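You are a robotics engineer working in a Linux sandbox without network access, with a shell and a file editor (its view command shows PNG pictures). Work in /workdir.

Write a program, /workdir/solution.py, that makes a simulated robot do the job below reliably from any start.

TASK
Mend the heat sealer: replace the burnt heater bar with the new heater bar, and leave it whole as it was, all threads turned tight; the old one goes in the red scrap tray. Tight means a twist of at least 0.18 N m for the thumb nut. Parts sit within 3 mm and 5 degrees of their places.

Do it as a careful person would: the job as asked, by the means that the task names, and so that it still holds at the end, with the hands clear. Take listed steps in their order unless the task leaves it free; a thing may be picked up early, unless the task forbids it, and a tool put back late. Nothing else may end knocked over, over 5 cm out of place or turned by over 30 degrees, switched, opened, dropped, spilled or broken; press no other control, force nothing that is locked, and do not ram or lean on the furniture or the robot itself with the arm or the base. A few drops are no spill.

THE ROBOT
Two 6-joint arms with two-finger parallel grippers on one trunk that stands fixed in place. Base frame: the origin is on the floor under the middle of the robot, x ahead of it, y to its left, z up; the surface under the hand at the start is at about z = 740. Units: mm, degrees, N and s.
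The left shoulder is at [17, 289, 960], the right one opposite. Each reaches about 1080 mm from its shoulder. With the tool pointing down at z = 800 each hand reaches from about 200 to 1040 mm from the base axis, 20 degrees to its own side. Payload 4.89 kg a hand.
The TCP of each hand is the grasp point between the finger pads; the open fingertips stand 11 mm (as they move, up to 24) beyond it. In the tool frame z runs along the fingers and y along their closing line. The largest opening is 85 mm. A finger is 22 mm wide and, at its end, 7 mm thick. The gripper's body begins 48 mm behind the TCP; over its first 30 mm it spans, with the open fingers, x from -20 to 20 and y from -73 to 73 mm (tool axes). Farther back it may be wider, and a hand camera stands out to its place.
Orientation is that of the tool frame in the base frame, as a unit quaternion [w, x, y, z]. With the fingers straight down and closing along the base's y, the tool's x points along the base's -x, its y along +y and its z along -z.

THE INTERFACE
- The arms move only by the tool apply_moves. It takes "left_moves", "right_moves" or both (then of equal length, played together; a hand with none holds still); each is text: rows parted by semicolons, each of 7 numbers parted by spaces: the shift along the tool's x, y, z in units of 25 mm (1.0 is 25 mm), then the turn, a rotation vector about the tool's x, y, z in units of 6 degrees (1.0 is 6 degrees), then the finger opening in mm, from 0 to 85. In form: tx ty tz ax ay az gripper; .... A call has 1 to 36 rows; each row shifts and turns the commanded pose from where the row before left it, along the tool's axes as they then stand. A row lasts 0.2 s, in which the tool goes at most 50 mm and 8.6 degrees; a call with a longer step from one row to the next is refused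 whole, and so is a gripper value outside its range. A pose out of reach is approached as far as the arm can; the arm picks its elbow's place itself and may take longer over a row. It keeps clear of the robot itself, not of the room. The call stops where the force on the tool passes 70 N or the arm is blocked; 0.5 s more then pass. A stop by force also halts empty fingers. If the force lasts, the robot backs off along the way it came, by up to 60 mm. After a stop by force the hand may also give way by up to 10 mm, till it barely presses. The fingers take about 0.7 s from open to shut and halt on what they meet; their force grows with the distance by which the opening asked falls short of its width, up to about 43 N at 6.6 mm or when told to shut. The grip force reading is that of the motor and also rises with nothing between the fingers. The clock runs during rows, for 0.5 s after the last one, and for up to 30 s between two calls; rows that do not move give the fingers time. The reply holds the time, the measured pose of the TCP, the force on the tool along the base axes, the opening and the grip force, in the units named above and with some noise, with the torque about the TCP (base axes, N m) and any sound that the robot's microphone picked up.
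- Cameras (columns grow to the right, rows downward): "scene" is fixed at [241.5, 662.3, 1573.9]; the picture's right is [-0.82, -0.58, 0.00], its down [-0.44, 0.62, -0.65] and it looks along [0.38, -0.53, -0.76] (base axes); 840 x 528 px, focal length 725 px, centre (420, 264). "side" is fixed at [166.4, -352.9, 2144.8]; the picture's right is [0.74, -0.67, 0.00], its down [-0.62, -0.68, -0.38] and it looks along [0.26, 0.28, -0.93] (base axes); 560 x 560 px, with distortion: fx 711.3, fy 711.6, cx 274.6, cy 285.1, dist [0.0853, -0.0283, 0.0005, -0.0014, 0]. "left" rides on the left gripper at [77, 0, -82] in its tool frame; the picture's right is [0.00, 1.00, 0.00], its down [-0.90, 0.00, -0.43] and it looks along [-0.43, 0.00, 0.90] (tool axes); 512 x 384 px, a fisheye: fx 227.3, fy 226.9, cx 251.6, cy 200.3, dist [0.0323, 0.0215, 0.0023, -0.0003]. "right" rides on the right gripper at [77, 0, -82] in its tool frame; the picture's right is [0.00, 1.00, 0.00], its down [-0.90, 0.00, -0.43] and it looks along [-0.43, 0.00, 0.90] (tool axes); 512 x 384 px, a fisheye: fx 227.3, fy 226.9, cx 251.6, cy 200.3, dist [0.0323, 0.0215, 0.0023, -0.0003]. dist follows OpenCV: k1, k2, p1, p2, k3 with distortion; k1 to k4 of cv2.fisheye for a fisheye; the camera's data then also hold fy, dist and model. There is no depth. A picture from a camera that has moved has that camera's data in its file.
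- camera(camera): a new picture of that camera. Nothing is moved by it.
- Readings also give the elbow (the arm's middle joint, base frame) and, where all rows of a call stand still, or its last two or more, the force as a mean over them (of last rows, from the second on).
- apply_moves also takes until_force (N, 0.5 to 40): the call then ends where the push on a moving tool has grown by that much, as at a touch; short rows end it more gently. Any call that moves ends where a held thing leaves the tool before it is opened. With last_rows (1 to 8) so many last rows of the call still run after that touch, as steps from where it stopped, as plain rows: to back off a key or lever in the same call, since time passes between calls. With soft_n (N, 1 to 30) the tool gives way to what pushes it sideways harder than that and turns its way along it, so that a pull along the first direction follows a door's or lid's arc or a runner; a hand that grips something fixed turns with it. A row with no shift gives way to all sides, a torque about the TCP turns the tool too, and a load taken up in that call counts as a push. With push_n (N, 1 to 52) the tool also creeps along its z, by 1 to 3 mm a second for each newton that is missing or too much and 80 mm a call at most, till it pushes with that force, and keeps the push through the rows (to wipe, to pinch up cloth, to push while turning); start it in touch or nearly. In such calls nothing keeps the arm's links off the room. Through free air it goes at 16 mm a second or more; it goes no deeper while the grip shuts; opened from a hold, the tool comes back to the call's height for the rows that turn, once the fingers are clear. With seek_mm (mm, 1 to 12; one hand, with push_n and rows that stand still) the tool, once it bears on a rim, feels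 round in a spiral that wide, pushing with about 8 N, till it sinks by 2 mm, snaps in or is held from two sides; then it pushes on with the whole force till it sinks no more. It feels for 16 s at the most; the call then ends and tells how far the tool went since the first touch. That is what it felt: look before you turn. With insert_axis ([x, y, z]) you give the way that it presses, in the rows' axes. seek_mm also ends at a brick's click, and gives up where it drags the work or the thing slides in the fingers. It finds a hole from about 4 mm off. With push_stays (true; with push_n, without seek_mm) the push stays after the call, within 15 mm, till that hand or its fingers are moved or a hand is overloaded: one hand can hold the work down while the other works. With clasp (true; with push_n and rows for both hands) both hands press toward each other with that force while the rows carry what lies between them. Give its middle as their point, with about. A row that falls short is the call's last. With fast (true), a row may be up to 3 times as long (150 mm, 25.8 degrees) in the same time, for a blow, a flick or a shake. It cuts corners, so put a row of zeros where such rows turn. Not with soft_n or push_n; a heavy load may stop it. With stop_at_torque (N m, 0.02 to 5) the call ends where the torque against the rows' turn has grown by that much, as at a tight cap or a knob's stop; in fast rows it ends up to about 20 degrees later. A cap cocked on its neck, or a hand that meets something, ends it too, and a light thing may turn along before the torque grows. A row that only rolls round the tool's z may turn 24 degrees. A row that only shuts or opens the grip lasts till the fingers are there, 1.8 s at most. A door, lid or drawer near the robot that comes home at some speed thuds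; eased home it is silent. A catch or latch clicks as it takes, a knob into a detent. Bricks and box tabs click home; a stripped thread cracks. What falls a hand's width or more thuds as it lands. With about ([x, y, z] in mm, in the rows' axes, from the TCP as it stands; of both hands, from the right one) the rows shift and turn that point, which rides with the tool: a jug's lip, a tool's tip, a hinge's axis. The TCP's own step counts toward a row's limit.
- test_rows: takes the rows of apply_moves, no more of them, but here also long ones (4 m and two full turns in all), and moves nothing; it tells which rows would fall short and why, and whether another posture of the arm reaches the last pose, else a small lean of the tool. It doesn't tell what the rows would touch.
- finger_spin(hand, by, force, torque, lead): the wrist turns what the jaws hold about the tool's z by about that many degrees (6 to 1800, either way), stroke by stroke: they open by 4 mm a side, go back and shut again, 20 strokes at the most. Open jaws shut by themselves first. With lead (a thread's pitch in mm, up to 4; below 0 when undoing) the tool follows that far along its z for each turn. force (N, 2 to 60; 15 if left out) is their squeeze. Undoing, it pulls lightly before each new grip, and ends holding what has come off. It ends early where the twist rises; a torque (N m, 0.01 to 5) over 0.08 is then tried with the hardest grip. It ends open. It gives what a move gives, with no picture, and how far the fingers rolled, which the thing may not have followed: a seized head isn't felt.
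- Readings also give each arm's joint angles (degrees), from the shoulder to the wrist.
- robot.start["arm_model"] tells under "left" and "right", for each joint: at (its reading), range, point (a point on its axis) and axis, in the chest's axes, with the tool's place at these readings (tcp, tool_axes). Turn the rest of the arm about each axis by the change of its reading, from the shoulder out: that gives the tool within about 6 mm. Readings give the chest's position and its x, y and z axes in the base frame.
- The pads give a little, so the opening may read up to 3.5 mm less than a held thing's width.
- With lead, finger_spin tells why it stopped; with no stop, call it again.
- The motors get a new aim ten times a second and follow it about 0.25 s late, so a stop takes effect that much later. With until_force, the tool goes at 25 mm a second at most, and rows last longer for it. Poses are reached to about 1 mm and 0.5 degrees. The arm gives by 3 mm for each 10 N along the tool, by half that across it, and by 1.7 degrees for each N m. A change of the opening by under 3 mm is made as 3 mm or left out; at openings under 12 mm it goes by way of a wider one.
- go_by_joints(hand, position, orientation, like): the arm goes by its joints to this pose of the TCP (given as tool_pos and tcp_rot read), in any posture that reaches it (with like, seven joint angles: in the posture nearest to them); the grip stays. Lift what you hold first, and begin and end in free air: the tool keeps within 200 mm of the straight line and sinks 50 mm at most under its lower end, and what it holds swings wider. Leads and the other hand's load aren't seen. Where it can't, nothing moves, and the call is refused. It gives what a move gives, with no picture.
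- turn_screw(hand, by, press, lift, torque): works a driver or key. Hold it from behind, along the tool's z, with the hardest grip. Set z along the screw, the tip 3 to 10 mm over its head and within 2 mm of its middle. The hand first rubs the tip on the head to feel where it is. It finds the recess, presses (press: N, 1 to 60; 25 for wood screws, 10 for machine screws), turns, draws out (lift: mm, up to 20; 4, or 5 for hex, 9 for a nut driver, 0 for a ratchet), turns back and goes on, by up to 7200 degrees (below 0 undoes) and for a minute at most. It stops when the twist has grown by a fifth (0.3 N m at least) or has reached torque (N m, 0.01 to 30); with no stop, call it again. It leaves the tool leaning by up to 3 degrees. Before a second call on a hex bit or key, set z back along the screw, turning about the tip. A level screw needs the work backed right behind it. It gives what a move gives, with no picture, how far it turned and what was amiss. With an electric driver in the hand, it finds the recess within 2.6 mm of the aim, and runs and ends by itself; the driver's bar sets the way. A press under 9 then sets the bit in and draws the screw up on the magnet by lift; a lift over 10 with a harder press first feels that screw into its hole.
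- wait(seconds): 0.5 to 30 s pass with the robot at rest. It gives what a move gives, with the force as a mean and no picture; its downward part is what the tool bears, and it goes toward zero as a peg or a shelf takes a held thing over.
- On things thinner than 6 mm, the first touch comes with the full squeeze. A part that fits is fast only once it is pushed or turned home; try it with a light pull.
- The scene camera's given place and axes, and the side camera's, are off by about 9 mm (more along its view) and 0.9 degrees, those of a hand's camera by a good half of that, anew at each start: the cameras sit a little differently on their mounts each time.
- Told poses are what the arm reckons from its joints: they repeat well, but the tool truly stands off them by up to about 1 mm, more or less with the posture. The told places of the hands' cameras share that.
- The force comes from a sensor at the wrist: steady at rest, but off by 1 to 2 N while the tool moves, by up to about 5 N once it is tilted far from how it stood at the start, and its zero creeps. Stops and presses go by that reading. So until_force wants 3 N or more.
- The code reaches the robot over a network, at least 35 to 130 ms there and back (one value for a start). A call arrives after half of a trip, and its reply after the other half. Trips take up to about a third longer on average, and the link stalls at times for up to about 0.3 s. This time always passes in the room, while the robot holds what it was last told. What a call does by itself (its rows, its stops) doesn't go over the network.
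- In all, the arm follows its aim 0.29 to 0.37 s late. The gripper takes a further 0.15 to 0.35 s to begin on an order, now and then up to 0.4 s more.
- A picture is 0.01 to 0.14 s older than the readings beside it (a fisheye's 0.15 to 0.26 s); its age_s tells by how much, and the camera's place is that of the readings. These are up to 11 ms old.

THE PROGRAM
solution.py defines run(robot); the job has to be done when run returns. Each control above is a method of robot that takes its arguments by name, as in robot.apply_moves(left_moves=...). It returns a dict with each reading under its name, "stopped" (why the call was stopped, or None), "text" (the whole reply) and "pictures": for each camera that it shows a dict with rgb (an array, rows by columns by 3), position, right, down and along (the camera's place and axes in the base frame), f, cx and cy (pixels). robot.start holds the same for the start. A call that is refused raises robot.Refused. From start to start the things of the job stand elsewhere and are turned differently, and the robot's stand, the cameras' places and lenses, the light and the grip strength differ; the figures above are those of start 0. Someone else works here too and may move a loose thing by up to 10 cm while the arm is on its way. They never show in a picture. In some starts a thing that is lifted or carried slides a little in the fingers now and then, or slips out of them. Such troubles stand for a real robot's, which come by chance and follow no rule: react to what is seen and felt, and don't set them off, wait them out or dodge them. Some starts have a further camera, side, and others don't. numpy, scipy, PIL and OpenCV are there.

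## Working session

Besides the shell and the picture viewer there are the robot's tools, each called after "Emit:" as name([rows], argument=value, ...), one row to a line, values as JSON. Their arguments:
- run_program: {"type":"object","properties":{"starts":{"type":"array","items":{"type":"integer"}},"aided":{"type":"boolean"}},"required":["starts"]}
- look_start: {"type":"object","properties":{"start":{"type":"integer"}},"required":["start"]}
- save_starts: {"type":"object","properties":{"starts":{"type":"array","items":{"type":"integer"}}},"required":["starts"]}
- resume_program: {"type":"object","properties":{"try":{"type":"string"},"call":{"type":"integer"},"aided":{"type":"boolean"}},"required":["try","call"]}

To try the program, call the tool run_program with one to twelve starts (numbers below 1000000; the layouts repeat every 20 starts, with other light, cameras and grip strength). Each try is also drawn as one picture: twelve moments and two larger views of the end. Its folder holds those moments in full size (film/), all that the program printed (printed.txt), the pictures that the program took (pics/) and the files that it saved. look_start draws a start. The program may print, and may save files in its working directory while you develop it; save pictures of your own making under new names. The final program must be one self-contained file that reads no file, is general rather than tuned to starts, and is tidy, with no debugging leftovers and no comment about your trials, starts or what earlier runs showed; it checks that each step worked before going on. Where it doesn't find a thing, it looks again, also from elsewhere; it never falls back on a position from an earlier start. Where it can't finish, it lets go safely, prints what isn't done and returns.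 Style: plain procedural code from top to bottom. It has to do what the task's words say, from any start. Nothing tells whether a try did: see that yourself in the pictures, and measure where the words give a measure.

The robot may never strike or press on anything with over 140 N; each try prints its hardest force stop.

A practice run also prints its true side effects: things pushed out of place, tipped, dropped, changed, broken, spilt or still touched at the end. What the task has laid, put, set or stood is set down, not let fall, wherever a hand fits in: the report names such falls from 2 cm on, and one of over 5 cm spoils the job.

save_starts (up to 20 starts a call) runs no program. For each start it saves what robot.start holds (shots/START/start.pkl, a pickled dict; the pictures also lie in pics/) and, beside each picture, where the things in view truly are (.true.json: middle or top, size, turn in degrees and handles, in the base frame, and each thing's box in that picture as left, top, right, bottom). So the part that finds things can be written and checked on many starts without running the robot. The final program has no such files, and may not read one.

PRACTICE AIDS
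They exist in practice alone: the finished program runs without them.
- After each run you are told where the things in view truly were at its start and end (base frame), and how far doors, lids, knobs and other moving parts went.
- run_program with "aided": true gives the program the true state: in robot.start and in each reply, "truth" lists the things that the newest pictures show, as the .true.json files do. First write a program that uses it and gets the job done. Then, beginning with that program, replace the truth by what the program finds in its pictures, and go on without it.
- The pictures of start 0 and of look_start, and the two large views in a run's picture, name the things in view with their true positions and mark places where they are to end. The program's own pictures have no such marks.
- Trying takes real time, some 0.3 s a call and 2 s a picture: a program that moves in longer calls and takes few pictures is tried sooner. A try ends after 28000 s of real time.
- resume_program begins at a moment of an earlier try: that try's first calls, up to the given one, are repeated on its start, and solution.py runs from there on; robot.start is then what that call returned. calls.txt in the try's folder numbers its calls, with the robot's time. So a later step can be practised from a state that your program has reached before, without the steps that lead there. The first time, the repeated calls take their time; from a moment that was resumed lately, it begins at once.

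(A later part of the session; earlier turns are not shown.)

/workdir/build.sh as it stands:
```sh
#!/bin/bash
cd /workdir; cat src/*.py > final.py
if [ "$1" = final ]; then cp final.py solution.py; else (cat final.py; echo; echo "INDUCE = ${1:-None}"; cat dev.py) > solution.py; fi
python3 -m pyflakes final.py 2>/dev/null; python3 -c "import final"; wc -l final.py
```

```bash
cd /workdir; cat src/30_handle.py
```

```text
# ---------------------------------------------------------------- planning grips

def box_points(low, high):
    """Points that fill a box."""
    ticks = [np.linspace(a, b, int((b - a) / 7) + 2) for a, b in zip(low, high)]
    return np.stack(np.meshgrid(*ticks), -1).reshape(-1, 3)


def obstacles(part, shoving=False):
    """Points in all that the gripper must keep clear of when it takes a part; for shoving, without loose bars."""
    boxes = SEALER_BOXES + [((x - 3, -3, 0), (x + 3, 3, STUD_TIP)) for x in NUTS.values()]
    points = [to_base(state['sealer'], box_points(*box)) for box in boxes] + ([] if shoving else state['bumps'])
    for other in places:
        if other != part and status[other] != 'fallen' and (not shoving or other in NUTS or status[other] == 'fitted'):
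            half = footprint(other) / 2
            points.append(to_base(last_pose(other), box_points([*-half, -HEIGHT[other]], [*half, 0])))
    if 'tray' in state:
        tray = box_points(-TRAY_SIZE / 2, TRAY_SIZE / 2)
        points.append(to_base(state['tray'], tray[(np.abs(tray[:, :2]) > TRAY_SIZE[:2] / 2 - 8).any(1)]))
    return np.vstack(points)


def clearance(points, place, yaw, opening):
    """The least distance from the downward gripper and its camera to the points, with the TCP at a place."""
    half = opening / 2
    sections = [(11, half + 8, -FINGERTIP + 2), (13, half + 13, 5), (16, half + 24, 15), (18, half + 34, 24),
                (20, max(63, half + 32), 55), (50, 63, 85)]
    x, y, z = ((points[np.linalg.norm(points[:, :2] - place[:2], axis=1) < 120] - place) @ turn_z(yaw)).T
    gaps = [np.max([np.abs(x) - across, np.abs(y) - along, bottom - z], 0) for across, along, bottom in sections]
    return np.min(gaps + [np.max([np.abs(x + 78) - 24, np.abs(y) - 20, 60 - z], 0)], initial=ENOUGH_ROOM)


def roomiest(points, grips, opening):
    """The first of some places and yaws of the TCP that leaves enough room, or else the best. Also gives its room."""
    rooms = []
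    for place, yaw in grips:
        rooms.append(clearance(points, place, yaw, opening))
        if rooms[-1] >= ENOUGH_ROOM:
            break
    return *grips[np.argmax(rooms)], max(rooms)


def plan_grip(points, part, pose):
    """The place and yaw of the TCP for a grip on a part, as deep and central as can be, and the room that it leaves."""
    ahead = state['sealer'][3]
    turn = (pose[3] - ahead + 90) % 180 - 90
    turns = range(90, -91, -15) if part in NUTS else [each for each in (turn, turn - 180, turn + 180) if abs(each) < 120]
    deepest = max(ground_under(pose), pose[2] - HEIGHT[part] - 16) + HOLD
    grips = [(np.r_[to_base(pose, [offset, 0, 0])[:2], height], ahead + each)
             for height in np.arange(deepest, pose[2] + FINGERTIP - 5, 4)
             for offset in ([0] if part in NUTS else [0, -30, 30, -60, 60]) for each in turns]
    return roomiest(points, grips, WIDTH[part] + 10)


def overlap(points, part, pose):
    """How deep the points reach into a part at a pose, sideways."""
    own = to_own(pose, points)
    beside = own[(own[:, 2] > 4 - HEIGHT[part]) & (own[:, 2] < 4), :2]
    return (footprint(part) / 2 - np.abs(beside)).min(1).max(initial=0)


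def plan_drag(part, pose):
    """The shortest shift of a part over its ground that makes room for a grip; if need be it shoves a loose bar."""
    nearest = min(to_own(state['sealer'], pose[:3])[0] - 1, SEALER_NEAR)
    for points in (obstacles(part), obstacles(part, shoving=True)):
        ways = [np.r_[turn_z(pose[3] + angle)[:, 0], 0, 0] for angle in range(0, 360, 30)]
        for length in range(10, 121, 5):
            ways = [way for way in ways if overlap(points, part, pose + length * way) < overlap(points, part, pose) + 1
                    and ground_under(pose + (length + 5) * way) == ground_under(pose)
                    and to_own(state['sealer'], (pose + length * way)[:3])[0] > nearest]
            for way in ways:
                if plan_grip(points, part, pose + (length - 4) * way)[2] >= ENOUGH_ROOM:
                    return length * way[:3]
    raise Setback(f'there is no room to take the {part}')


# ---------------------------------------------------------------- picking up and setting down

def take_hold(hand, part, offset=0.0):
    """Shut the fingers and check that the part is between them; offset tells how far ahead of its middle."""
    grip(hand, 0)
    width = reading(hand, 'grip_width')
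    if min(abs(width - WIDTH[part]), abs(width - HEIGHT[part])) > 2:
        state['misses'] += [last_pose(part)] * int(width < 8)
        status[part] = 'fallen'
        grip(hand, WIDTH[part] + 10)
        raise Setback(f'the fingers did not close on the {part}')
    arms[hand].update(holds=part, offset=offset)


def let_go(hand, condition):
    """Open the fingers a little and draw them back from the part."""
    arm, (place, axes) = arms[hand], tool_pose(hand)
    part, arm['holds'] = arm['holds'], None
    grip(hand, WIDTH[part] + 9)
    top = place + turn_z(yaw_of(axes)) @ [-arm['offset'], 0, HEIGHT[part] - HOLD]
    note(part, condition, np.r_[top, yaw_of(axes)])
    withdraw(hand, 35)


def reach_round(hand, part, place, yaw, slack=3.0):
    """Sink the opened fingers round a part, with the TCP ending at a place or at most so much over it."""
    grip(hand, WIDTH[part] + 10)
    travel(hand, place + (slack + 25) * UP, yaw)
    go(hand, place + (slack + 21) * UP, pointing_down(yaw))
    if lower(hand, place[2], force=6, step=3.0):
        stop = arms[hand]['place']
        if stop[2] > place[2] + slack:
            state['bumps'] += [stop + turn_z(yaw) @ [0, side * (WIDTH[part] / 2 + 9), -FINGERTIP] for side in (-1, 1)]
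            withdraw(hand, 30)
            raise Setback(f'the fingers met something on their way to the {part}')
        withdraw(hand, 2)


def lift(hand, height):
    """Raise the held part gently. If it is stuck, leave it there."""
    part, place = arms[hand]['holds'], arms[hand]['place']
    if play(hand, rise_rows(hand, height, 3.0), until_force=12):
        lower(hand, place[2])
        let_go(hand, 'fallen')
        raise Setback(f'the {part} is stuck')
    status[part], state['bumps'] = 'loose', []


def set_down(hand, place, yaw):
    """Lower the held part till it rests, and tell how much higher than the given place that is."""
    travel(hand, place + turn_z(yaw) @ [arms[hand]['offset'], 0, HOLD + 30], yaw)
    if not lower(hand, place[2] + HOLD + 7, force=6, step=4.0):
        lower(hand, place[2] + HOLD - 5, force=5, step=1.5)
    return tool_pose(hand)[0][2] - HOLD - place[2]


def lay_aside(hand, spots=None):
    """Set the held part on the first spot that proves free: a nut on the deck beside its stud, others on the table."""
    part, ahead = arms[hand]['holds'], state['sealer'][3]
    if spots is None:
        spots = [to_base(state['sealer'], [NUTS[part] * share, LANE, 0]) for share in (1, 0.65)] if part in NUTS else state['free']
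    for place in spots:
        if set_down(hand, place, ahead + 90 * (part in NUTS)) < 9:
            break
    let_go(hand, 'laid aside')


def drag_clear(hand, part, pose):
    """Press on a part that leaves no room for the fingers, and drag it to where there is room."""
    shift = plan_drag(part, pose)
    way = shift / np.linalg.norm(shift)
    yaws = sorted((np.degrees(np.arctan2(way[1], way[0])) + np.arange(0, 360, 45) + 180) % 360 - 180, key=abs)[:6]
    presses = [(pose[:3] + aside * way + FINGERTIP * UP, yaw) for aside in (0, 4, 8, 11) for yaw in yaws]
    start, yaw, _ = roomiest(obstacles(part), presses, 0)
    grip(hand, 0)
    travel(hand, start + 25 * UP, yaw)
    if lower(hand, ground_under(pose) + FINGERTIP + 6, force=4):
        play(hand, still_rows(hand, 4) + rows_to(hand, arms[hand]['place'] + shift, step=5.0), push_n=7)
        note(part, 'loose', pose + np.r_[shift, 0, 0])
    else:
        state['misses'].append(pose)
    withdraw(hand, 30)


def turn_over(giver):
    """Turn the held bar or cover by a quarter about its length: the other hand takes it by its other two faces."""
    taker, part, sealer = OTHER[giver], arms[giver]['holds'], state['sealer']
    across = {giver: reading(giver, 'grip_width'), taker: WIDTH[part] + HEIGHT[part] - reading(giver, 'grip_width')}
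    middle = to_base(sealer, [-30, SIDE[giver] * 150, 45])
    axes = {hand: Rotation.from_rotvec(-SIDE[hand] * np.pi / 4 * axes_of(sealer)[:, 0]).as_matrix() @ pointing_down(sealer[3])
            for hand in SIDE}
    goals = {hand: middle - (HOLD - across[OTHER[hand]] / 2) * axes[hand][:, 2] for hand in SIDE}
    goals[taker] += axes_of(sealer) @ [HAND_GAP, 0, 0]
    travel(giver, goals[giver], sealer[3])
    go(giver, goals[giver], axes[giver])
    grip(taker, across[taker] + 16)
    travel(taker, goals[taker] - 110 * axes[taker][:, 2], sealer[3])
    go(taker, goals[taker] - 40 * axes[taker][:, 2], axes[taker])
    if play(taker, rows_to(taker, goals[taker], step=4.0), until_force=6):
        raise Setback(f'the {taker} hand met something on its way to the {part}')
    take_hold(taker, part, HAND_GAP)
    arms[giver]['holds'] = None
    grip(giver, across[giver] + 16)
    rest(giver)
    lay_aside(taker)
    rest(taker)


def tip_nut(hand, nut, pose):
    """Turn a tipped nut toward upright: take it with the hand leaning one way, and set it down leaning the other."""
    outward, head = state['sealer'][3] + SIDE[hand] * 70, to_base(pose, HEAD_MIDDLE)
    yaw = outward + (pose[3] - outward + 90) % 180 - 90 if pose[4] < 180 else outward
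    leans = min(pose[4], 75) * np.array([-1, 2]) / 3
    if np.cos(np.radians(yaw - pose[3])) > 0 and pose[4] < 180:
        leans = leans[::-1]
    grip(hand, WIDTH[nut] + 10)
    travel(hand, head + 70 * UP, yaw)
    for lean in leans:
        axes = leaning(yaw, lean)
        tip = np.r_[head[:2] + 8 * axes[:2, 2], ground_under(head) + 2 + FINGER_HALF * abs(axes[2, 0])]
        place = tip - FINGERTIP * axes[:, 2]
        go(hand, place + 30 * UP, axes)
        lower(hand, place[2] - 3 * bool(arms[hand]['holds']), step=3.0)
        if arms[hand]['holds']:
            let_go(hand, 'loose')
        else:
            take_hold(hand, nut)
            lift(hand, 20)
    note(nut, 'loose', grounded(nut, np.r_[head, yaw]))


def pick_up(hand, part):
    """Take a loose part by its middle, the right way up. One that lies badly is first dragged, laid flat or turned."""
    flat = False
    for _ in range(12):
        pose, upright = find_part(hand, part)
        place, yaw, room = plan_grip(obstacles(part), part, pose)
        central = np.linalg.norm(place - np.r_[pose[:2], ground_under(pose) + HOLD]) < 1
        ready = central and (upright or flat and part == 'burnt bar')
        if room < 1:
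            drag_clear(hand, part, pose)
            continue
        if flat and not ready and part in NUTS:
            tip_nut(hand, part, tipped_pose(hand, part, pose))
            continue
        if not ready and not flat:
            find_free_places(hand, 210 if part in NUTS else 130)
        reach_round(hand, part, place, yaw, 3 if ready else max(pose[2] + FINGERTIP - 4 - place[2], 3))
        take_hold(hand, part, ((place - pose[:3]) @ turn_z(yaw))[0])
        lift(hand, 8 if ready else 70)
        if ready:
            return
        if flat and central:
            turn_over(hand)
        else:
            lay_aside(hand, state['free'])
        flat = True
    raise Setback(f'the {part} was not brought to lie well')
```

```bash
cd /workdir; cat src/40_steps.py; cat dev.py
```

```text
# ---------------------------------------------------------------- the nuts

def recentre(hand, centre):
    """Shift the middle of the strokes by what the sideways force at the end of a stroke tells."""
    force = reading(hand, 'wrist_force') @ axes_of(state['sealer'])
    return centre + axes_of(state['sealer']) @ np.clip(SIDEWAYS_GIVE * force * [0.6, 0.3, 0], -0.7, 0.7)


def note_on_stud(nut, centre):
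    """Note that a nut is on its stud, held with the TCP at a place."""
    note(nut, 'fitted', np.r_[centre + (HEIGHT[nut] - HOLD) * UP, state['sealer'][3]])


def regrip(hand, nut, centre, yaw):
    """Let go of a nut on its stud, roll back and take it again. Returns the force and twist read while open."""
    arms[hand]['holds'] = None
    play(hand, rows_to(hand, centre) + grip_rows(hand, 35)
         + roll_rows(hand, yaw - yaw_of(arms[hand]['axes'])) + still_rows(hand, 1))
    play(hand, rows_to(hand, centre, pointing_down(yaw)) + still_rows(hand, 3))
    zeros = reading(hand, 'wrist_force')[2], reading(hand, 'torque')[2]
    take_hold(hand, nut)
    return zeros


def unscrew(hand, nut):
    """Turn a nut off its stud and lift it clear."""
    grip(hand, 35)
    hover(hand)
    start, centre = state['sealer'][3] - STROKE / 2, last_pose(nut)[:3] + (HOLD - HEIGHT[nut] + 0.5) * UP
    rise = PITCH * STROKE / 360
    reach_round(hand, nut, centre, start)
    for _ in range(30):
        zero, _ = regrip(hand, nut, centre, start)
        play(hand, roll_rows(hand, STROKE) + rise_rows(hand, rise) + still_rows(hand, 3), touching=True)
        centre = recentre(hand, centre) + rise * UP * (places[nut][2] < seats[nut][2] + THREAD)
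        note_on_stud(nut, centre - 0.5 * UP)
        play(hand, rise_rows(hand, 2.5) + still_rows(hand, 3), touching=True)
        if zero - reading(hand, 'wrist_force')[2] < 2.5 and not play(hand, rise_rows(hand, 12, 1.5), until_force=4):
            status[nut], seats[nut][:2] = 'loose', places[nut][:2]
            return
    raise Setback(f'the {nut} does not come off')


def circle_rows(hand, radius):
    """Rows that take the hand once round a small level circle about its place."""
    middle, rows = arms[hand]['place'], []
    for angle in np.linspace(0, 2 * np.pi, 11):
        rows += rows_to(hand, middle + radius * np.array([np.cos(angle), np.sin(angle), 0]))
    return rows + rows_to(hand, middle)


def rub(hand, goal, axes, radius):
    """Rub a part that is caught on the tip of a stud round a small circle, under a light push."""
    lower(hand, goal[2] - 4, force=4, step=0.7)
    caught = tool_pose(hand)[0][2]
    go(hand, np.r_[goal[:2], caught + 2], axes)
    play(hand, rows_to(hand, [*goal[:2], caught - 1.5], axes, 1.0) + circle_rows(hand, radius), touching=True)


def is_on_stud(hand):
    """Whether the stud is in the held nut's bore: lifted a little, the nut is then stopped on both sides."""
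    start, sideways = arms[hand]['place'], axes_of(state['sealer']) @ [4, 0, 0]
    for way in (1, -1):
        play(hand, rows_to(hand, start + 1.5 * UP) + still_rows(hand), touching=True)
        stopped = play(hand, rows_to(hand, start + 1.5 * UP + way * sideways, step=0.5), touching=True, until_force=4)
        if not stopped:
            break
    play(hand, rows_to(hand, start + 1.5 * UP) + still_rows(hand), touching=True)
    return stopped


def start_nut(hand, nut):
    """Put the held nut over its stud, down to the start of the thread. Returns the place of the TCP there."""
    goal, yaw = seat_of(nut)[:3] + (THREAD + HOLD - HEIGHT[nut]) * UP, state['sealer'][3] + STROKE / 2
    travel(hand, goal + 16 * UP, yaw)
    settle(hand, goal + 11 * UP, pointing_down(yaw))
    for radius in (0, 0.8, 1.5, 2.2, 3.0):
        if radius:
            rub(hand, goal, pointing_down(yaw), radius)
        lower(hand, goal[2] - 4, force=4, step=0.7)
        centre = tool_pose(hand)[0]
        if centre[2] < goal[2] + 4 and is_on_stud(hand):
            note_on_stud(nut, centre)
            return centre
    go(hand, goal + 16 * UP)
    raise Setback(f'the {nut} does not go onto its stud')


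def tighten(hand, zero):
    """Turn the held nut on in small steps, and tell whether it bore a tight twist twice within a stroke.

    The twist falls back whenever the pads slip, so its highest readings count.
    """
    twists = [0]
    for _ in range(int(STROKE / 6)):
        play(hand, roll_rows(hand, -6) + still_rows(hand, 3), touching=True)
        twists = sorted(twists + [reading(hand, 'torque')[2] - zero])
        if twists[-2] > TIGHT_TWIST:
            break
    return twists[-2] > LEAST_TWIST


def screw_down(hand, nut, centre):
    """Turn a started nut down its stud and tighten it."""
    start, lowest = state['sealer'][3] + STROKE / 2, seat_of(nut)[2] + HOLD - HEIGHT[nut] + 0.5
    play(hand, rows_to(hand, centre) + still_rows(hand), touching=True)
    for _ in range(30):
        seated = play(hand, roll_rows(hand, -STROKE, 15.0) + still_rows(hand), touching=True, stop_at_torque=SEATED_TWIST)
        if not seated:
            centre = recentre(hand, centre)
            centre[2] = max(centre[2] - PITCH * STROKE / 360, lowest)
        note_on_stud(nut, centre)
        _, zero = regrip(hand, nut, centre, start)
        if seated:
            if tighten(hand, zero):
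                let_go(hand, 'fitted')
                return
            regrip(hand, nut, centre, start)
    raise Setback(f'the {nut} does not come down on the cover')


# ---------------------------------------------------------------- the bars and the cover

def lift_off(hand, part):
    """Take a bar or the cover by its middle and draw it up off the studs."""
    grip(hand, WIDTH[part] + 10)
    hover(hand)
    reach_round(hand, part, to_base(state['sealer'], [0, 0, HOLD]), state['sealer'][3])
    take_hold(hand, part)
    lift(hand, STUD_TIP + 6)


def seat_strip(hand, part):
    """Put the held bar or cover over both studs, down on its seat. Where it is caught, rub it in."""
    for _ in range(4):
        pose = held_pose(hover(hand), part)
        place, axes = tool_pose(hand)
        if abs(pose[4]) > 12 or np.abs(to_own(pose, place) - [0, 0, HOLD - HEIGHT[part]]).max() > 12:
            raise Setback(f'the {part} has slid too far in the fingers')
        goal, axes = to_base(seat_of(part), to_own(pose, place)), axes_of(seat_of(part)) @ axes_of(pose).T @ axes
        settle(hand, goal + (STUD_TIP + 4) * UP, axes)
        for radius in (0, 0.7, 0.7, 1.2):
            if radius:
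                rub(hand, goal, axes, radius)
            lower(hand, goal[2] - 3, force=4, step=0.7)
            if tool_pose(hand)[0][2] < goal[2] + 2.5:
                let_go(hand, 'loose')
                return
        go(hand, goal + (STUD_TIP + 10) * UP)
    raise Setback(f'the {part} does not go onto the studs')


def press_home(hand, part):
    """Feel that both ends of a seated part are down. An end that hangs on its stud is rubbed till it drops."""
    for x in (-62, 62):
        top = to_base(seat_of(part), [x, 0, 0])
        for radius in (1.5, 2.2, 3.0, 3.0):
            if feel(hand, top) < 0.8:
                break
            go(hand, top + (FINGERTIP + 6) * UP)
            rub(hand, top + FINGERTIP * UP, arms[hand]['axes'], radius)
        else:
            raise Setback(f'the {part} is not fully down')


# ---------------------------------------------------------------- the job

def fetch(hand, part):
    """Take a part from wherever it is."""
    if status[part] == 'fallen':
        is_seated(hand, part)
    if status[part] != 'fitted':
        pick_up(hand, part)
    elif part in NUTS:
        unscrew(hand, part)
    else:
        lift_off(hand, part)


def take_off(hand, part):
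    if part not in NUTS:
        find_free_places(hand)
    fetch(hand, part)
    lay_aside(hand)


def scrap(hand, part):
    find_free_places(hand)
    find_tray(hand)
    fetch(hand, part)
    if abs(set_down(hand, np.r_[state['tray'][:2], table_height() + TRAY_FLOOR], state['tray'][3])) > 12:
        raise Setback(f'the {part} did not reach the floor of the tray')
    let_go(hand, 'loose')
    find_tray(hand)
    if not in_tray(find_part(hand, part)[0], -5):
        raise Setback(f'the {part} is not in the tray')
    status[part] = 'scrapped'


def fit_strip(hand, part):
    if status[part] != 'fallen' or not is_seated(hand, part):
        find_free_places(hand)
        fetch(hand, part)
        seat_strip(hand, part)
        if not is_seated(hand, part):
            status[part] = 'fallen'
            raise Setback(f'the {part} is not on its seat')
    if part == 'cover':
        press_home(hand, part)


def fit_nut(hand, nut):
    grip(hand, 35)
    hover(hand)
    fetch(hand, nut)
    screw_down(hand, nut, start_nut(hand, nut))
    if abs(feel(hand, seat_of(nut))) > 2:
        raise Setback(f'the {nut} is not down on the cover')


def clear_hand(hand):
    """Free the hand of what it holds: leave a fitted part where it is, and lay another aside."""
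    part = arms[hand]['holds']
    if part and status[part] == 'fitted':
        let_go(hand, 'fitted')
    elif part:
        lay_aside(hand)


def persist(hand, step, *arguments):
    """Do a step, beginning it anew after each setback."""
    for _ in range(ATTEMPTS):
        try:
            if arms[hand]['holds']:
                rest(OTHER[hand])
            clear_hand(hand)
            clear_hand(OTHER[hand])
            rest(OTHER[hand])
            return step(hand, *arguments)
        except Setback as setback:
            print(f'Setback: {setback}.')
    raise Setback(f'{ATTEMPTS} attempts failed')


def begin(robot):
    """Set down what is known before the first look."""
    for record in (state, arms, mounts, places, seats, status):
        record.clear()
    state.update(robot=robot, reply=robot.start, calibrated=[], misses=[], bumps=[],
                 sealer=np.array([0, 0, USUAL_TABLE + DECK, 0, 0]))
    for hand in SIDE:
        place, axes = tool_pose(hand)
        arms[hand] = {'place': place, 'axes': axes, 'opening': 85, 'readings': 0, 'holds': None, 'offset': 0}
    for part in HEIGHT:
        seats[part] = np.array([NUTS.get(part, 0), 0, HEIGHT[part] + HEIGHT['cover'] * (part in NUTS), 0, 0])
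        places[part], status[part] = seats[part].copy(), 'fitted'
    del places['new bar']
    status['new bar'] = 'loose'


def run(robot):
    begin(robot)
    worker, helper = 'right', 'left'
    try:
        persist(worker, bring_in, first_guesses(robot.start['pictures']))
        persist(worker, find_part, 'new bar')
        for part in ('near nut', 'far nut', 'cover'):
            persist(worker, take_off, part)
        persist(helper, bring_in, [state['sealer']])
        persist(helper, scrap, 'burnt bar')
        persist(worker, bring_in, [state['sealer']])
        for part in ('new bar', 'cover'):
            persist(worker, fit_strip, part)
        for nut in ('near nut', 'far nut'):
            persist(worker, fit_nut, nut)
        print('The sealer is mended.')
    except (Setback, robot.Refused) as trouble:
        print(f'Not finished: {trouble}. The parts are left so: {status}.')
    for hand in SIDE:
        try:
            persist(hand, rest)
        except (Setback, robot.Refused) as trouble:
            print(f'The {hand} hand is not back at rest: {trouble}.')


# ---- development logging (not part of the final program)
import pickle, functools, traceback
np.set_printoptions(precision=2, suppress=True, linewidth=200)
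LOG = open('log.txt', 'w'); VIEWS = []; CALLS = [0]
def log(*a):
    print('[%d t%.0f]' % (CALLS[0], state['reply']['time']), *a, file=LOG, flush=True)
def _short(v):
    if isinstance(v, dict): return 'view'
    if isinstance(v, (list, tuple)): return '(' + ', '.join(_short(x) for x in v[:4]) + ')'
    if isinstance(v, (float, np.floating)): return '%.2f' % v
    if callable(v): return v.__name__
    return str(v)
def _truth(): return state['reply'].get('truth') or []
def _wrap(name, before=False):
    f = globals()[name]
    @functools.wraps(f)
    def g(*a, **k):
        if before: log('>>', name, _short(a))
        r = f(*a, **k)
        log('  ', name, '' if before else _short(a), '->', _short(r)); return r
    globals()[name] = g
for _n in DEV_STEPS if 'DEV_STEPS' in globals() else 'bring_in take_off scrap fit_strip fit_nut pick_up find_part drag_clear lay_aside screw_down start_nut seat_strip rub tighten turn_over tip_nut survey inspect'.split():
    if _n in globals(): _wrap(_n, True)
for _n in 'spot_part held_pose is_seated set_down spot_tray spot_sealer is_on_stud feel note plan_drag tipped_pose upright_pose reach_round'.split():
    if _n in globals(): _wrap(_n)
INDUCE = globals().get('INDUCE'); DROPS = {}; QUIET = [0]
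class _Robot:
    def __init__(s, r): s.r = r; s.start = r.start; s.Refused = r.Refused
    def camera(s, camera):
        r = s.r.camera(camera=camera); CALLS[0] += 1
        p = dict(r['pictures'][camera]); p['rgb'] = cv2.imencode('.png', p['rgb'])[1]
        VIEWS.append(dict(call=CALLS[0], hand=camera, pic=p, truth=r.get('truth'), mounts=dict(mounts), sealer=state['sealer'].copy(),
                          read={k: v for k, v in state['reply'].items() if k not in ('pictures', 'truth', 'arm_model')}))
        log('camera', camera, [(t['name'][:7], t['centre'], t.get('yaw'), t.get('tilt')) for t in r.get('truth') or [] if 'centre' in t and t['name'][:3] in ('new', 'bur', 'jaw', 'thu')])
        return r
    def apply_moves(s, **k):
        h = 'left' if 'left_moves' in k else 'right'; part = arms[h]['holds']
        rows = [[float(x) for x in r.split()] for r in k[h + '_moves'].split(';')]
        side = [i for i, r in enumerate(rows) if np.hypot(r[0], r[1]) > 0.3]
        if INDUCE and part and len(k) == 1 and side and status[part] != 'fitted' and DROPS.get(part, 0) < INDUCE['most'] and RNG.random() < INDUCE['nut' if part in NUTS else 'strip'] and state['reply']['time'] > QUIET[0]:
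            DROPS[part] = DROPS.get(part, 0) + 1
            n = int(RNG.integers(max(side[0] - 2, 0), side[-1] + 1))
            rows = rows[:n] + [r[:6] + [WIDTH[part] + 12] for r in (rows[n:] + [[0] * 7] * 3)[:3]]
            txt = lambda R: '; '.join(' '.join('%.4f' % x for x in r) for r in R)
            s._apply(**{h + '_moves': txt(rows[:32] + [[0] * 6 + [WIDTH[part] + 12]] * 3)})
            r = dict(s._apply(**{h + '_moves': txt([[0] * 7] * 2)})); r['stopped'] = 'induced drop'
            log('INDUCED DROP', part); print('drop', part[:5], 'call', CALLS[0]); QUIET[0] = r['time'] + 5
            return r
        return s._apply(**k)
    def _apply(s, **k):
        r = s.r.apply_moves(**k); CALLS[0] += 1
        h = 'left' if 'left_moves' in k else 'right'; q = r[h + '_tcp_rot']
        R = Rotation.from_quat([q[1], q[2], q[3], q[0]]).as_matrix()
        extra = [l[:120] for l in r['text'].split('\n') if not l.startswith(('time', 'left', 'right', 'chest', 'stopped'))]
        print('[%d t%.0f]' % (CALLS[0], r['time']), h[0], 'n%d' % (k[h + '_moves'].count(';') + 1), {a: b for a, b in k.items() if 'moves' not in a} or '',
              r[h + '_tool_pos'], 'e', np.round(np.array(r[h + '_tool_pos']) - arms[h]['place'], 1), 'yaw%.1f' % yaw_of(R), 'F', r[h + '_wrist_force'], 'T', r[h + '_torque'], 'w', r[h + '_grip_width'],
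              (r['stopped'] or '')[:70], extra or '', file=LOG, flush=True)
        return r
_run = run
def run(robot):
    global RNG; RNG = np.random.default_rng(int(abs(robot.start['right_tool_pos'][0] * 10)) + int(robot.start['pictures']['scene']['rgb'][::50, ::50].sum()) + (INDUCE or {}).get('seed', 0))
    try: _run(_Robot(robot))
    except Exception: print(traceback.format_exc()[-900:])
    finally:
        print('time', state['reply']['time'], 'calls', CALLS[0]); pickle.dump(VIEWS, open('views.pkl', 'wb'))
```

```bash
cd /workdir; for r in runs/019_*; do echo $r $(grep -c ">> turn_over" $r/log.txt) $(grep -c ">> drag_clear" $r/log.txt) $(grep -c "INDUCED" $r/log.txt); tail -2 $r/printed.txt; done; ./lg.sh 020_start1 0 100 | head -60; ./build.sh "dict(most=2, strip=0.45, nut=0.0, seed=2)"
```

```text
runs/019_start1 0 2 2
The sealer is mended.
time 1098.2 calls 513
runs/019_start10 2 9 4
The sealer is mended.
time 1738.1 calls 844
runs/019_start13 0 0 4
The sealer is mended.
time 1326.8 calls 642
runs/019_start15 0 1 3
Not finished: 6 attempts failed. The parts are left so: {'near nut': 'laid aside', 'far nut': 'laid aside', 'cover': 'laid aside', 'burnt bar': 'loose', 'new bar': 'loose'}.
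time 913.7 calls 442
runs/019_start2 2 0 2
The sealer is mended.
time 1300.9 calls 603
runs/019_start6 0 1 3
The sealer is mended.
time 1292.1 calls 627
runs/019_start7 0 5 3
Not finished: 6 attempts failed. The parts are left so: {'near nut': 'laid aside', 'far nut': 'laid aside', 'cover': 'laid aside', 'burnt bar': 'scrapped', 'new bar': 'loose'}.
time 709.5 calls 348
runs/019_start8 0 1 2
The sealer is mended.
time 1162.3 calls 566
[3] r n36 {uf: 4} [467.8, -50.1, 834.6] yaw0.2 F [0, -0.5, 0.6] w 0.0 STOP26
[4] feel (right, [467.8 -49.8 810.5 ]) -> 0.3
[7] r n36 {uf: 4} [592.5, -50.4, 835.5] yaw-0.2 F [-0.3, -0.6, 0.5] w 0.0 STOP25
[8] feel (right, [591.8 -49.7 810.5 ]) -> 1.2
[9] >> rub (right, [591.8 -49.7 834.3 ], [[-1. 0. 0.]
[10] r n14 {uf: 4} [591.7, -49.6, 835.6] yaw-0.2 F [0, -0.2, 1.2] w 0.0 STOP11
[12] rub -> None
[15] r n36 {uf: 4} [592.7, -49.4, 834.4] yaw-0.2 F [-0.4, 0.2, 1.1] w 0.0 STOP25
[16] feel (right, [591.8 -49.7 810.5 ]) -> 0.1
[19] cam bur[542, 213, 750]y-90.0 t0 jaw[529, -49, 803]y-90.0 t0 new[530, -50, 802]y-90.0 t0 thu[445, -22, 804]y-90.0 t0 thu[615, -21, 804]y90.0 t0
[19] is_seated (right, cover) -> True
1470 final.py
```

Emit:
run_program(starts=[3,4,6,7,9,11,15,17], aided=true)

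```text
start 3: the program ran to its end; ended at 797 s after 388 calls; force stops 0; side effects: none; picture: runs/021_start3/film.png
truly, at the start (base frame, mm): new heater bar middle [375.0, -281.0, 746.0], turned 180.0 degrees; jaw cover middle [430.0, -100.0, 803.0], turned -90.0 degrees; thumb nut middle [345.0, -100.0, 818.0], turned -90.0 degrees; thumb nut middle [515.0, -100.0, 818.0], turned -90.0 degrees; red scrap tray top [440.0, 160.0, 744.0], turned -90.0 degrees; heat sealer arm middle [676.0, -100.0, 986.0], turned to 120.0 degrees (shut 0.0, open 120.0); leaflet middle [728.0, 181.0, 873.0], turned -99.0 degrees; red scrap tray middle [440.0, 160.0, 755.0], turned -90.0 degrees; returned heat sealer middle [458.0, -100.0, 801.0], turned -90.0 degrees
truly, at the end (base frame, mm): new heater bar middle [375.0, -284.0, 746.0], turned 180.0 degrees; jaw cover middle [527.0, -326.0, 751.0], turned -93.0 degrees; thumb nut middle [350.0, -57.0, 804.0], turned 86.0 degrees; thumb nut middle [520.0, -66.0, 804.0], turned 86.0 degrees; burnt heater bar middle [433.0, -90.0, 802.0], turned -93.0 degrees; red scrap tray top [440.0, 160.0, 744.0], turned -90.0 degrees; heat sealer arm middle [678.0, -104.0, 986.0], turned to 120.0 degrees (shut 0.0, open 120.0); returned heat sealer middle [460.0, -92.0, 801.0], turned -93.0 degrees
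truly, parts that move: heat sealer arm turns from 0 (shut) to 120 (open) degrees: 120 at the start, 120 to 120 on the way, 120 at the end
drop cover call 196
Setback: the cover slipped out of the fingers.
drop cover call 231
Setback: the cover slipped out of the fingers.
Setback: the cover slipped out of the fingers.
Setback: the right hand does not reach its place.
Setback: the left hand does not reach its place.
Setback: the left hand does not reach its place.
Setback: the left hand does not reach its place.
Setback: the left hand does not reach its place.
Setback: the left hand does not reach its place.
Setback: the left hand does not reach its place.
Not finished: 10 attempts failed. The parts are left so: {'near nut': 'laid aside', 'far nut': 'laid aside', 'cover': 'loose', 'burnt bar': 'fitted', 'new bar': 'loose'}.
Setback: the left hand does not reach its place.
Setback: the left hand does not reach its place.
Setback: the left hand does not reach its place.
Setback: the left hand does not reach its place.
Setback: the left hand does not reach its place.
Setback: the left hand does not reach its place.
Setback: the left hand does not reach its place.
Setback: the left hand does not reach its place.
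Setback: the left hand does not reach its place.
Setback: the left hand does not reach its place.
The left hand is not back at rest: 10 attempts failed.
Setback: the left hand does not reach its place.
Setback: the left hand does not reach its place.
Setback: the left hand does not reach its place.
Setback: the left hand does not reach its place.
Setback: the left hand does not reach its place.
Setback: the left hand does not reach its place.
Setback: the left hand does not reach its place.
Setback: the left hand does not reach its place.
Setback: the left hand does not reach its place.
Setback: the left hand does not reach its place.
The right hand is not back at rest: 10 attempts failed.
time 797.3 calls 388

start 4: the program ran to its end; ended at 3467 s after 1791 calls; force stops 0; side effects: none; picture: runs/021_start4/film.png
truly, at the start (base frame, mm): new heater bar middle [522.0, -211.0, 746.0], turned -118.0 degrees; jaw cover middle [530.0, -50.0, 803.0], turned -90.0 degrees; thumb nut middle [445.0, -50.0, 818.0], turned -90.0 degrees; thumb nut middle [615.0, -50.0, 818.0], turned -90.0 degrees; red scrap tray top [540.0, 210.0, 744.0], turned -90.0 degrees; heat sealer arm middle [776.0, -50.0, 986.0], turned to 120.0 degrees (shut 0.0, open 120.0); red scrap tray middle [540.0, 210.0, 755.0], turned -90.0 degrees; returned heat sealer middle [557.0, -50.0, 801.0], turned -90.0 degrees; leaflet middle [877.0, 316.0, 873.0], turned -104.0 degrees
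truly, at the end (base frame, mm): new heater bar middle [529.0, -50.0, 802.0], turned -90.0 degrees; jaw cover middle [529.0, -51.0, 803.0], turned -90.0 degrees; thumb nut middle [445.0, -51.0, 818.0], turned -155.0 degrees; thumb nut middle [615.0, -51.0, 818.0], turned -153.0 degrees; burnt heater bar middle [539.0, 215.0, 752.0], turned 95.0 degrees; red scrap tray top [541.0, 210.0, 744.0], turned -90.0 degrees
truly, parts that move: heat sealer arm turns from 0 (shut) to 120 (open) degrees: 120 at the start, 120 to 120 on the way, 120 at the end
drop cover call 186
Setback: the cover slipped out of the fingers.
drop burnt call 242
Setback: the burnt bar slipped out of the fingers.
drop burnt call 272
Setback: the burnt bar slipped out of the fingers.
Setback: the burnt bar was not found.
Setback: the burnt bar was not found.
Setback: the burnt bar slipped out of the fingers.
Setback: the new bar slipped out of the fingers.
drop new b call 1263
Setback: the new bar slipped out of the fingers.
Setback: the new bar slipped out of the fingers.
drop new b call 1317
Setback: the new bar slipped out of the fingers.
drop cover call 1385
Setback: the cover slipped out of the fingers.
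The sealer is mended.
time 3466.6 calls 1791

start 6: the program ran to its end; ended at 1195 s after 561 calls; force stops 0; side effects: none; picture: runs/021_start6/film.png
truly, at the start (base frame, mm): new heater bar middle [552.0, -104.0, 746.0], turned 35.0 degrees; jaw cover middle [530.0, 50.0, 803.0], turned -90.0 degrees; thumb nut middle [445.0, 50.0, 818.0], turned -90.0 degrees; thumb nut middle [615.0, 50.0, 818.0], turned -90.0 degrees; red scrap tray top [540.0, 310.0, 744.0], turned -90.0 degrees; heat sealer arm middle [776.0, 50.0, 986.0], turned to 120.0 degrees (shut 0.0, open 120.0); returned heat sealer middle [558.0, 50.0, 801.0], turned -90.0 degrees; red scrap tray middle [540.0, 310.0, 755.0], turned -90.0 degrees; leaflet middle [868.0, 410.0, 873.0], turned -99.0 degrees
truly, at the end (base frame, mm): new heater bar middle [530.0, 50.0, 802.0], turned 90.0 degrees; jaw cover middle [531.0, 50.0, 803.0], turned -90.0 degrees; thumb nut middle [445.0, 49.0, 818.0], turned -148.0 degrees; thumb nut middle [615.0, 50.0, 818.0], turned 166.0 degrees; burnt heater bar middle [541.0, 310.0, 750.0], turned -90.0 degrees; red scrap tray top [540.0, 310.0, 744.0], turned -90.0 degrees
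truly, parts that move: heat sealer arm turns from 0 (shut) to 120 (open) degrees: 120 at the start, 120 to 120 on the way, 120 at the end
drop cover call 186
Setback: the cover slipped out of the fingers.
drop cover call 210
Setback: the cover slipped out of the fingers.
drop burnt call 266
Setback: the burnt bar slipped out of the fingers.
The sealer is mended.
time 1195.1 calls 561

start 7: the program ran to its end; ended at 1472 s after 695 calls; force stops 0; side effects: none; picture: runs/021_start7/film.png
truly, at the start (base frame, mm): new heater bar middle [510.0, -278.0, 746.0], turned -174.0 degrees; jaw cover middle [580.0, -50.0, 803.0], turned -90.0 degrees; thumb nut middle [495.0, -50.0, 818.0], turned -90.0 degrees; thumb nut middle [665.0, -50.0, 818.0], turned -90.0 degrees; red scrap tray top [590.0, 210.0, 744.0], turned -90.0 degrees; red scrap tray middle [590.0, 210.0, 755.0], turned -90.0 degrees; returned heat sealer middle [607.0, -50.0, 801.0], turned -90.0 degrees; heat sealer arm middle [826.0, -50.0, 986.0], turned to 120.0 degrees (shut 0.0, open 120.0)
truly, at the end (base frame, mm): new heater bar middle [580.0, -50.0, 802.0], turned -90.0 degrees; jaw cover middle [580.0, -50.0, 803.0], turned -90.0 degrees; thumb nut middle [495.0, -50.0, 818.0], turned -158.0 degrees; thumb nut middle [665.0, -50.0, 818.0], turned -161.0 degrees; burnt heater bar middle [597.0, 212.0, 752.0], turned -117.0 degrees; red scrap tray top [590.0, 210.0, 744.0], turned -90.0 degrees
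truly, parts that move: heat sealer arm turns from 0 (shut) to 120 (open) degrees: 120 at the start, 120 to 120 on the way, 120 at the end
drop burnt call 218
Setback: the burnt bar slipped out of the fingers.
drop burnt call 262
Setback: the burnt bar slipped out of the fingers.
drop cover call 357
Setback: the cover slipped out of the fingers.
drop cover call 387
Setback: the cover slipped out of the fingers.
The sealer is mended.
time 1472.3 calls 695

start 9: the program ran to its end; ended at 1516 s after 729 calls; force stops 0; side effects: none; picture: runs/021_start9/film.png
truly, at the start (base frame, mm): new heater bar middle [458.0, -103.0, 746.0], turned -74.0 degrees; jaw cover middle [430.0, 50.0, 803.0], turned -90.0 degrees; thumb nut middle [345.0, 50.0, 818.0], turned -90.0 degrees; thumb nut middle [515.0, 50.0, 818.0], turned -90.0 degrees; red scrap tray top [440.0, 310.0, 744.0], turned -90.0 degrees; heat sealer arm middle [676.0, 50.0, 986.0], turned to 120.0 degrees (shut 0.0, open 120.0); red scrap tray middle [440.0, 310.0, 755.0], turned -90.0 degrees; leaflet middle [785.0, 259.0, 873.0], turned -104.0 degrees; returned heat sealer middle [458.0, 50.0, 801.0], turned -90.0 degrees
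truly, at the end (base frame, mm): new heater bar middle [429.0, 50.0, 802.0], turned -90.0 degrees; jaw cover middle [430.0, 50.0, 803.0], turned -90.0 degrees; thumb nut middle [345.0, 49.0, 818.0], turned 15.0 degrees; thumb nut middle [515.0, 50.0, 818.0], turned -9.0 degrees; burnt heater bar middle [441.0, 313.0, 750.0], turned -90.0 degrees; red scrap tray top [440.0, 310.0, 744.0], turned -90.0 degrees; red scrap tray middle [440.0, 310.0, 755.0], turned -90.0 degrees
truly, parts that move: heat sealer arm turns from 0 (shut) to 120 (open) degrees: 120 at the start, 120 to 120 on the way, 120 at the end
drop burnt call 228
Setback: the burnt bar slipped out of the fingers.
drop burnt call 255
Setback: the burnt bar slipped out of the fingers.
drop new b call 317
Setback: the new bar slipped out of the fingers.
drop cover call 370
Setback: the cover slipped out of the fingers.
drop cover call 418
Setback: the cover slipped out of the fingers.
The sealer is mended.
time 1515.9 calls 729

start 11: the program ran to its end; ended at 837 s after 449 calls; force stops 0; side effects: none; picture: runs/021_start11/film.png
truly, at the start (base frame, mm): new heater bar middle [473.0, -235.0, 746.0], turned -167.0 degrees; jaw cover middle [530.0, 0.0, 803.0], turned -90.0 degrees; thumb nut middle [445.0, 0.0, 818.0], turned -90.0 degrees; thumb nut middle [615.0, 0.0, 818.0], turned -90.0 degrees; burnt heater bar middle [530.0, 0.0, 802.0], turned -90.0 degrees; red scrap tray top [540.0, 260.0, 744.0], turned -90.0 degrees; leaflet middle [866.0, 252.0, 873.0], turned -89.0 degrees; heat sealer arm middle [776.0, 0.0, 986.0], turned to 120.0 degrees (shut 0.0, open 120.0); red scrap tray middle [540.0, 260.0, 755.0], turned -90.0 degrees; returned heat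 sealer middle [558.0, 0.0, 801.0], turned -90.0 degrees
truly, at the end (base frame, mm): new heater bar middle [530.0, 0.0, 802.0], turned -90.0 degrees; jaw cover middle [523.0, -33.0, 803.0], turned -90.0 degrees; thumb nut middle [445.0, 29.0, 804.0], turned 87.0 degrees; thumb nut middle [615.0, 29.0, 804.0], turned 90.0 degrees; burnt heater bar middle [550.0, 262.0, 750.0], turned -90.0 degrees; red scrap tray top [540.0, 260.0, 744.0], turned -90.0 degrees
truly, parts that move: heat sealer arm turns from 0 (shut) to 120 (open) degrees: 120 at the start, 120 to 120 on the way, 120 at the end
drop cover call 196
Setback: the cover slipped out of the fingers.
drop cover call 213
Setback: the cover slipped out of the fingers.
drop new b call 298
Setback: the right hand was stopped: induced drop.
Setback: the cover has slid too far in the fingers.
Setback: the cover slipped out of the fingers.
Setback: the sealer was not seen.
Setback: the sealer was not seen.
Setback: the sealer was not seen.
Setback: the sealer was not seen.
Setback: the sealer was not seen.
Setback: the sealer was not seen.
Setback: the sealer was not seen.
Setback: the sealer was not seen.
Not finished: 10 attempts failed. The parts are left so: {'near nut': 'laid aside', 'far nut': 'laid aside', 'cover': 'fallen', 'burnt bar': 'scrapped', 'new bar': 'fitted'}.
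time 837.2 calls 449

start 15: the program ran to its end; ended at 1503 s after 776 calls; force stops 0; side effects: none; picture: runs/021_start15/film.png
truly, at the start (base frame, mm): new heater bar middle [417.0, -154.0, 746.0], turned 174.0 degrees; jaw cover middle [580.0, -100.0, 803.0], turned -90.0 degrees; thumb nut middle [495.0, -100.0, 818.0], turned -90.0 degrees; thumb nut middle [665.0, -100.0, 818.0], turned -90.0 degrees; red scrap tray top [590.0, 160.0, 744.0], turned -90.0 degrees; heat sealer arm middle [826.0, -100.0, 986.0], turned to 120.0 degrees (shut 0.0, open 120.0); red scrap tray middle [590.0, 160.0, 755.0], turned -90.0 degrees; returned heat sealer middle [607.0, -100.0, 801.0], turned -90.0 degrees
truly, at the end (base frame, mm): new heater bar middle [579.0, -100.0, 802.0], turned 90.0 degrees; jaw cover middle [574.0, -137.0, 803.0], turned 90.0 degrees; thumb nut middle [494.0, -71.0, 804.0], turned 89.0 degrees; thumb nut middle [665.0, -72.0, 804.0], turned 89.0 degrees; burnt heater bar middle [597.0, 162.0, 750.0], turned -90.0 degrees; red scrap tray top [590.0, 160.0, 744.0], turned -90.0 degrees
truly, parts that move: heat sealer arm turns from 0 (shut) to 120 (open) degrees: 120 at the start, 120 to 120 on the way, 120 at the end
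drop cover call 196
Setback: the cover slipped out of the fingers.
Setback: the fingers did not close on the cover.
Setback: the cover was not found.
Setback: the fingers did not close on the cover.
drop new b call 618
Setback: the right hand was stopped: induced drop.
Setback: the fingers did not close on the cover.
drop cover call 686
Setback: the cover slipped out of the fingers.
Setback: the sealer was not seen.
Setback: the sealer was not seen.
Setback: the sealer was not seen.
Setback: the sealer was not seen.
Setback: the sealer was not seen.
Setback: the sealer was not seen.
Setback: the sealer was not seen.
Setback: the sealer was not seen.
Not finished: 10 attempts failed. The parts are left so: {'near nut': 'laid aside', 'far nut': 'laid aside', 'cover': 'fallen', 'burnt bar': 'scrapped', 'new bar': 'fitted'}.
time 1502.5 calls 776

start 17: the program ran to its end; ended at 1640 s after 763 calls; force stops 0; side effects: none; picture: runs/021_start17/film.png
truly, at the start (base frame, mm): new heater bar middle [533.0, -212.0, 746.0], turned 77.0 degrees; jaw cover middle [530.0, -50.0, 803.0], turned -90.0 degrees; thumb nut middle [445.0, -50.0, 818.0], turned -90.0 degrees; thumb nut middle [615.0, -50.0, 818.0], turned -90.0 degrees; red scrap tray top [540.0, 210.0, 744.0], turned -90.0 degrees; heat sealer arm middle [776.0, -50.0, 986.0], turned to 120.0 degrees (shut 0.0, open 120.0); red scrap tray middle [540.0, 210.0, 755.0], turned -90.0 degrees; returned heat sealer middle [557.0, -50.0, 801.0], turned -90.0 degrees; leaflet middle [817.0, 317.0, 873.0], turned -99.0 degrees
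truly, at the end (base frame, mm): new heater bar middle [529.0, -50.0, 802.0], turned 90.0 degrees; jaw cover middle [528.0, -50.0, 803.0], turned -91.0 degrees; thumb nut middle [444.0, -50.0, 818.0], turned -23.0 degrees; thumb nut middle [614.0, -50.0, 818.0], turned 15.0 degrees; burnt heater bar middle [548.0, 213.0, 750.0], turned -90.0 degrees; red scrap tray top [540.0, 210.0, 744.0], turned -90.0 degrees
truly, parts that move: heat sealer arm turns from 0 (shut) to 120 (open) degrees: 120 at the start, 120 to 120 on the way, 120 at the end
drop cover call 196
Setback: the cover slipped out of the fingers.
Setback: the cover slipped out of the fingers.
drop cover call 270
Setback: the cover slipped out of the fingers.
drop burnt call 395
Setback: the burnt bar slipped out of the fingers.
drop new b call 466
Setback: the new bar slipped out of the fingers.
drop new b call 493
Setback: the new bar slipped out of the fingers.
The sealer is mended.
time 1640.3 calls 763
```

```bash
cd /workdir; ./lg.sh 021_start3 228 330 | cut -c1-170 | head -70; cat vl.py
```

```text
[229] r n24 {uf: 12} [276, -172.4, 836.6] yaw1.0 F [0.7, 0.1, -0.6] w 22.9
[229] >> lay_aside (right, ([ 522.2 -240.8 739.9 ], [ 522.0 -300.8 739.9 ], [ 429.6 -448.5 739.9 ]))
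[231] INDUCED DROP cover
[231] >> take_off (right, cover)
[234] cam jaw[342, -182, 751]y-76.0 t90 new[375, -284, 746]y180.0 t0
[237] is_seated (right, cover) -> False
[237] >> survey (right, cover, [ 338.1 -195.2 753.9 0.4 0. ])
[247] spot_part -> ([ 345.4 -181.4 765.9 12. 0. ], False)
[254] r n14 {uf: 6} [287.2, -193.8, 765.9] yaw11.9 F [0.6, 0.4, 0.6] w 32.4
[256] r n24 {uf: 12} [286.6, -194, 835.7] yaw11.9 F [0.4, 0.3, -0.4] w 13.1
[256] >> lay_aside (right, ([ 518.5 -240.4 739.9 ], [ 522.3 -300.4 739.9 ], [ 429.9 -448.2 739.9 ]))
[258] r n6 {uf: 6} [458.9, -239.9, 772.9] yaw0.2 F [0.3, 0.7, 0.5] w 13.1
[259] r n8 {uf: 5} [459.3, -239.9, 765.8] yaw0.2 F [0.3, 0.3, 1.2] w 13.1 STOP8
[264] cam jaw[515, -239, 751]y-90.0 t90
[264] spot_part -> ([ 517.3 -237.6 765.9 0. 0. ], False)
[268] r n14 {uf: 6} [516.8, -237.4, 766.1] yaw-0.2 F [0.3, 0.3, 0.7] w 32.0
[270] r n24 {uf: 12} [517.1, -238.4, 835.1] yaw-0.2 F [0.9, 0.3, -0.4] w 13.1
[270] >> turn_over (right)
[276] l n10 {uf: 6} [448.2, -236, 855.2] yaw-0.1 F [1.4, -3, 3.1] w 39.2
[280] >> lay_aside (left)
[282] l n6 {uf: 6} [566.1, -241.9, 775.1] yaw-0.6 F [0.6, 0.2, 0.5] w 23.2 [the left forearm leant on something, up to 11 N]
[283] l n8 {uf: 5} [565.9, -243.1, 766.7] yaw-0.6 F [1.2, 0, 2.2] w 23.2 [the left forearm leant on something, up to 26 N]
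[287] turn_over -> None
[290] spot_part -> ([ 513.9 -242.6 753.9 0. 0. ], False)
[294] r n10 {uf: 6} [513.9, -241.8, 766.6] yaw0.1 F [0, 0.5, 0.9] w 32.8
[296] r n24 {uf: 12} [513.5, -241.9, 815.2] yaw0.1 F [0.3, 0.4, 0.1] w 0.0 STOP17
[296] >> take_off (right, cover)
[299] cam bur[433, -90, 802]y-93.0 t0 jaw[515, -245, 747]y89.0 t180 thu[350, -57, 804]y86.0 t0 thu[520, -66, 804]y86.0 t0
[304] is_seated (right, cover) -> False
[304] >> survey (right, cover, [ 507.9 -236.7 753.9 -3.1 0. ])
[314] spot_part -> ([ 511.9 -245.7 753.9 0. 0. ], False)
[321] r n10 {uf: 6} [511.4, -245.7, 766.5] yaw0.0 F [0.6, 1, 0.8] w 32.8
[323] r n24 {uf: 12} [511.9, -245.7, 835.9] yaw0.0 F [0.4, 0.4, -0.4] w 22.9
[323] >> lay_aside (right, ([ 523.8 -324.3 739.9 ], [ 411.9 -453.9 739.9 ], [ 354.6 -474.6 739.9 ]))
[325] r n6 {uf: 6} [523.6, -324.4, 773.4] yaw-3.2 F [0.6, 1.1, 0.4] w 22.9
[326] r n8 {uf: 5} [523.7, -324.4, 766.8] yaw-3.2 F [0.6, 0.4, 0.7] w 22.9 STOP7
import pickle,numpy as np,cv2
import final as F
from PIL import Image
np.set_printoptions(precision=2,suppress=True,linewidth=190)
_c={}
def views(run):
    if run not in _c: _c[run]={v['call']:v for v in pickle.load(open(f'/workdir/runs/{run}/views.pkl','rb'))}
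    return _c[run]
def get(run,call):
    d=views(run)[call]; p=dict(d['pic']); p['rgb']=cv2.imdecode(p['rgb'],1)
    F.state['reply']=d['read']; F.state['sealer']=d['sealer'].copy(); F.mounts.clear(); F.mounts.update(d['mounts'])
    v=F.make_view(p,d['hand']); v['truth']=d['truth']; v['rgb']=v['colours'][...,:3]-4; return v
def tr(v,name): return [t for t in v['truth'] or [] if t['name'].startswith(name) and 'centre' in t]
def rect(v,pose,xr,yr,st=.25):
    g=np.stack(np.broadcast_arrays(np.arange(*xr,st)[None],np.arange(*yr,st)[:,None],0.),-1)
    return F.sample(v,F.project(v,F.to_base(np.array(pose,float),g)))[...,:3]
def save(im,f='tmp/a.png'): Image.fromarray(np.clip(im,0,255).astype(np.uint8)).save(f)
def overlay(v,pose,shape,sc=3,col=(255,0,0),im=None):
    if im is None: im=cv2.resize(v['rgb'],None,fx=sc,fy=sc,interpolation=cv2.INTER_CUBIC).clip(0,255).astype(np.uint8)
    sh=shape(F.to_own(pose,F.camera_pose(v)[0])); P=F.to_base(pose,sh[:,:3])
    for p,s in zip(F.project(v,P),F.in_sight(v,P)): cv2.circle(im,tuple(((p+.5)*sc-.5).round().astype(int).tolist()),1,col if s else (0,255,255),-1)
    return im
```

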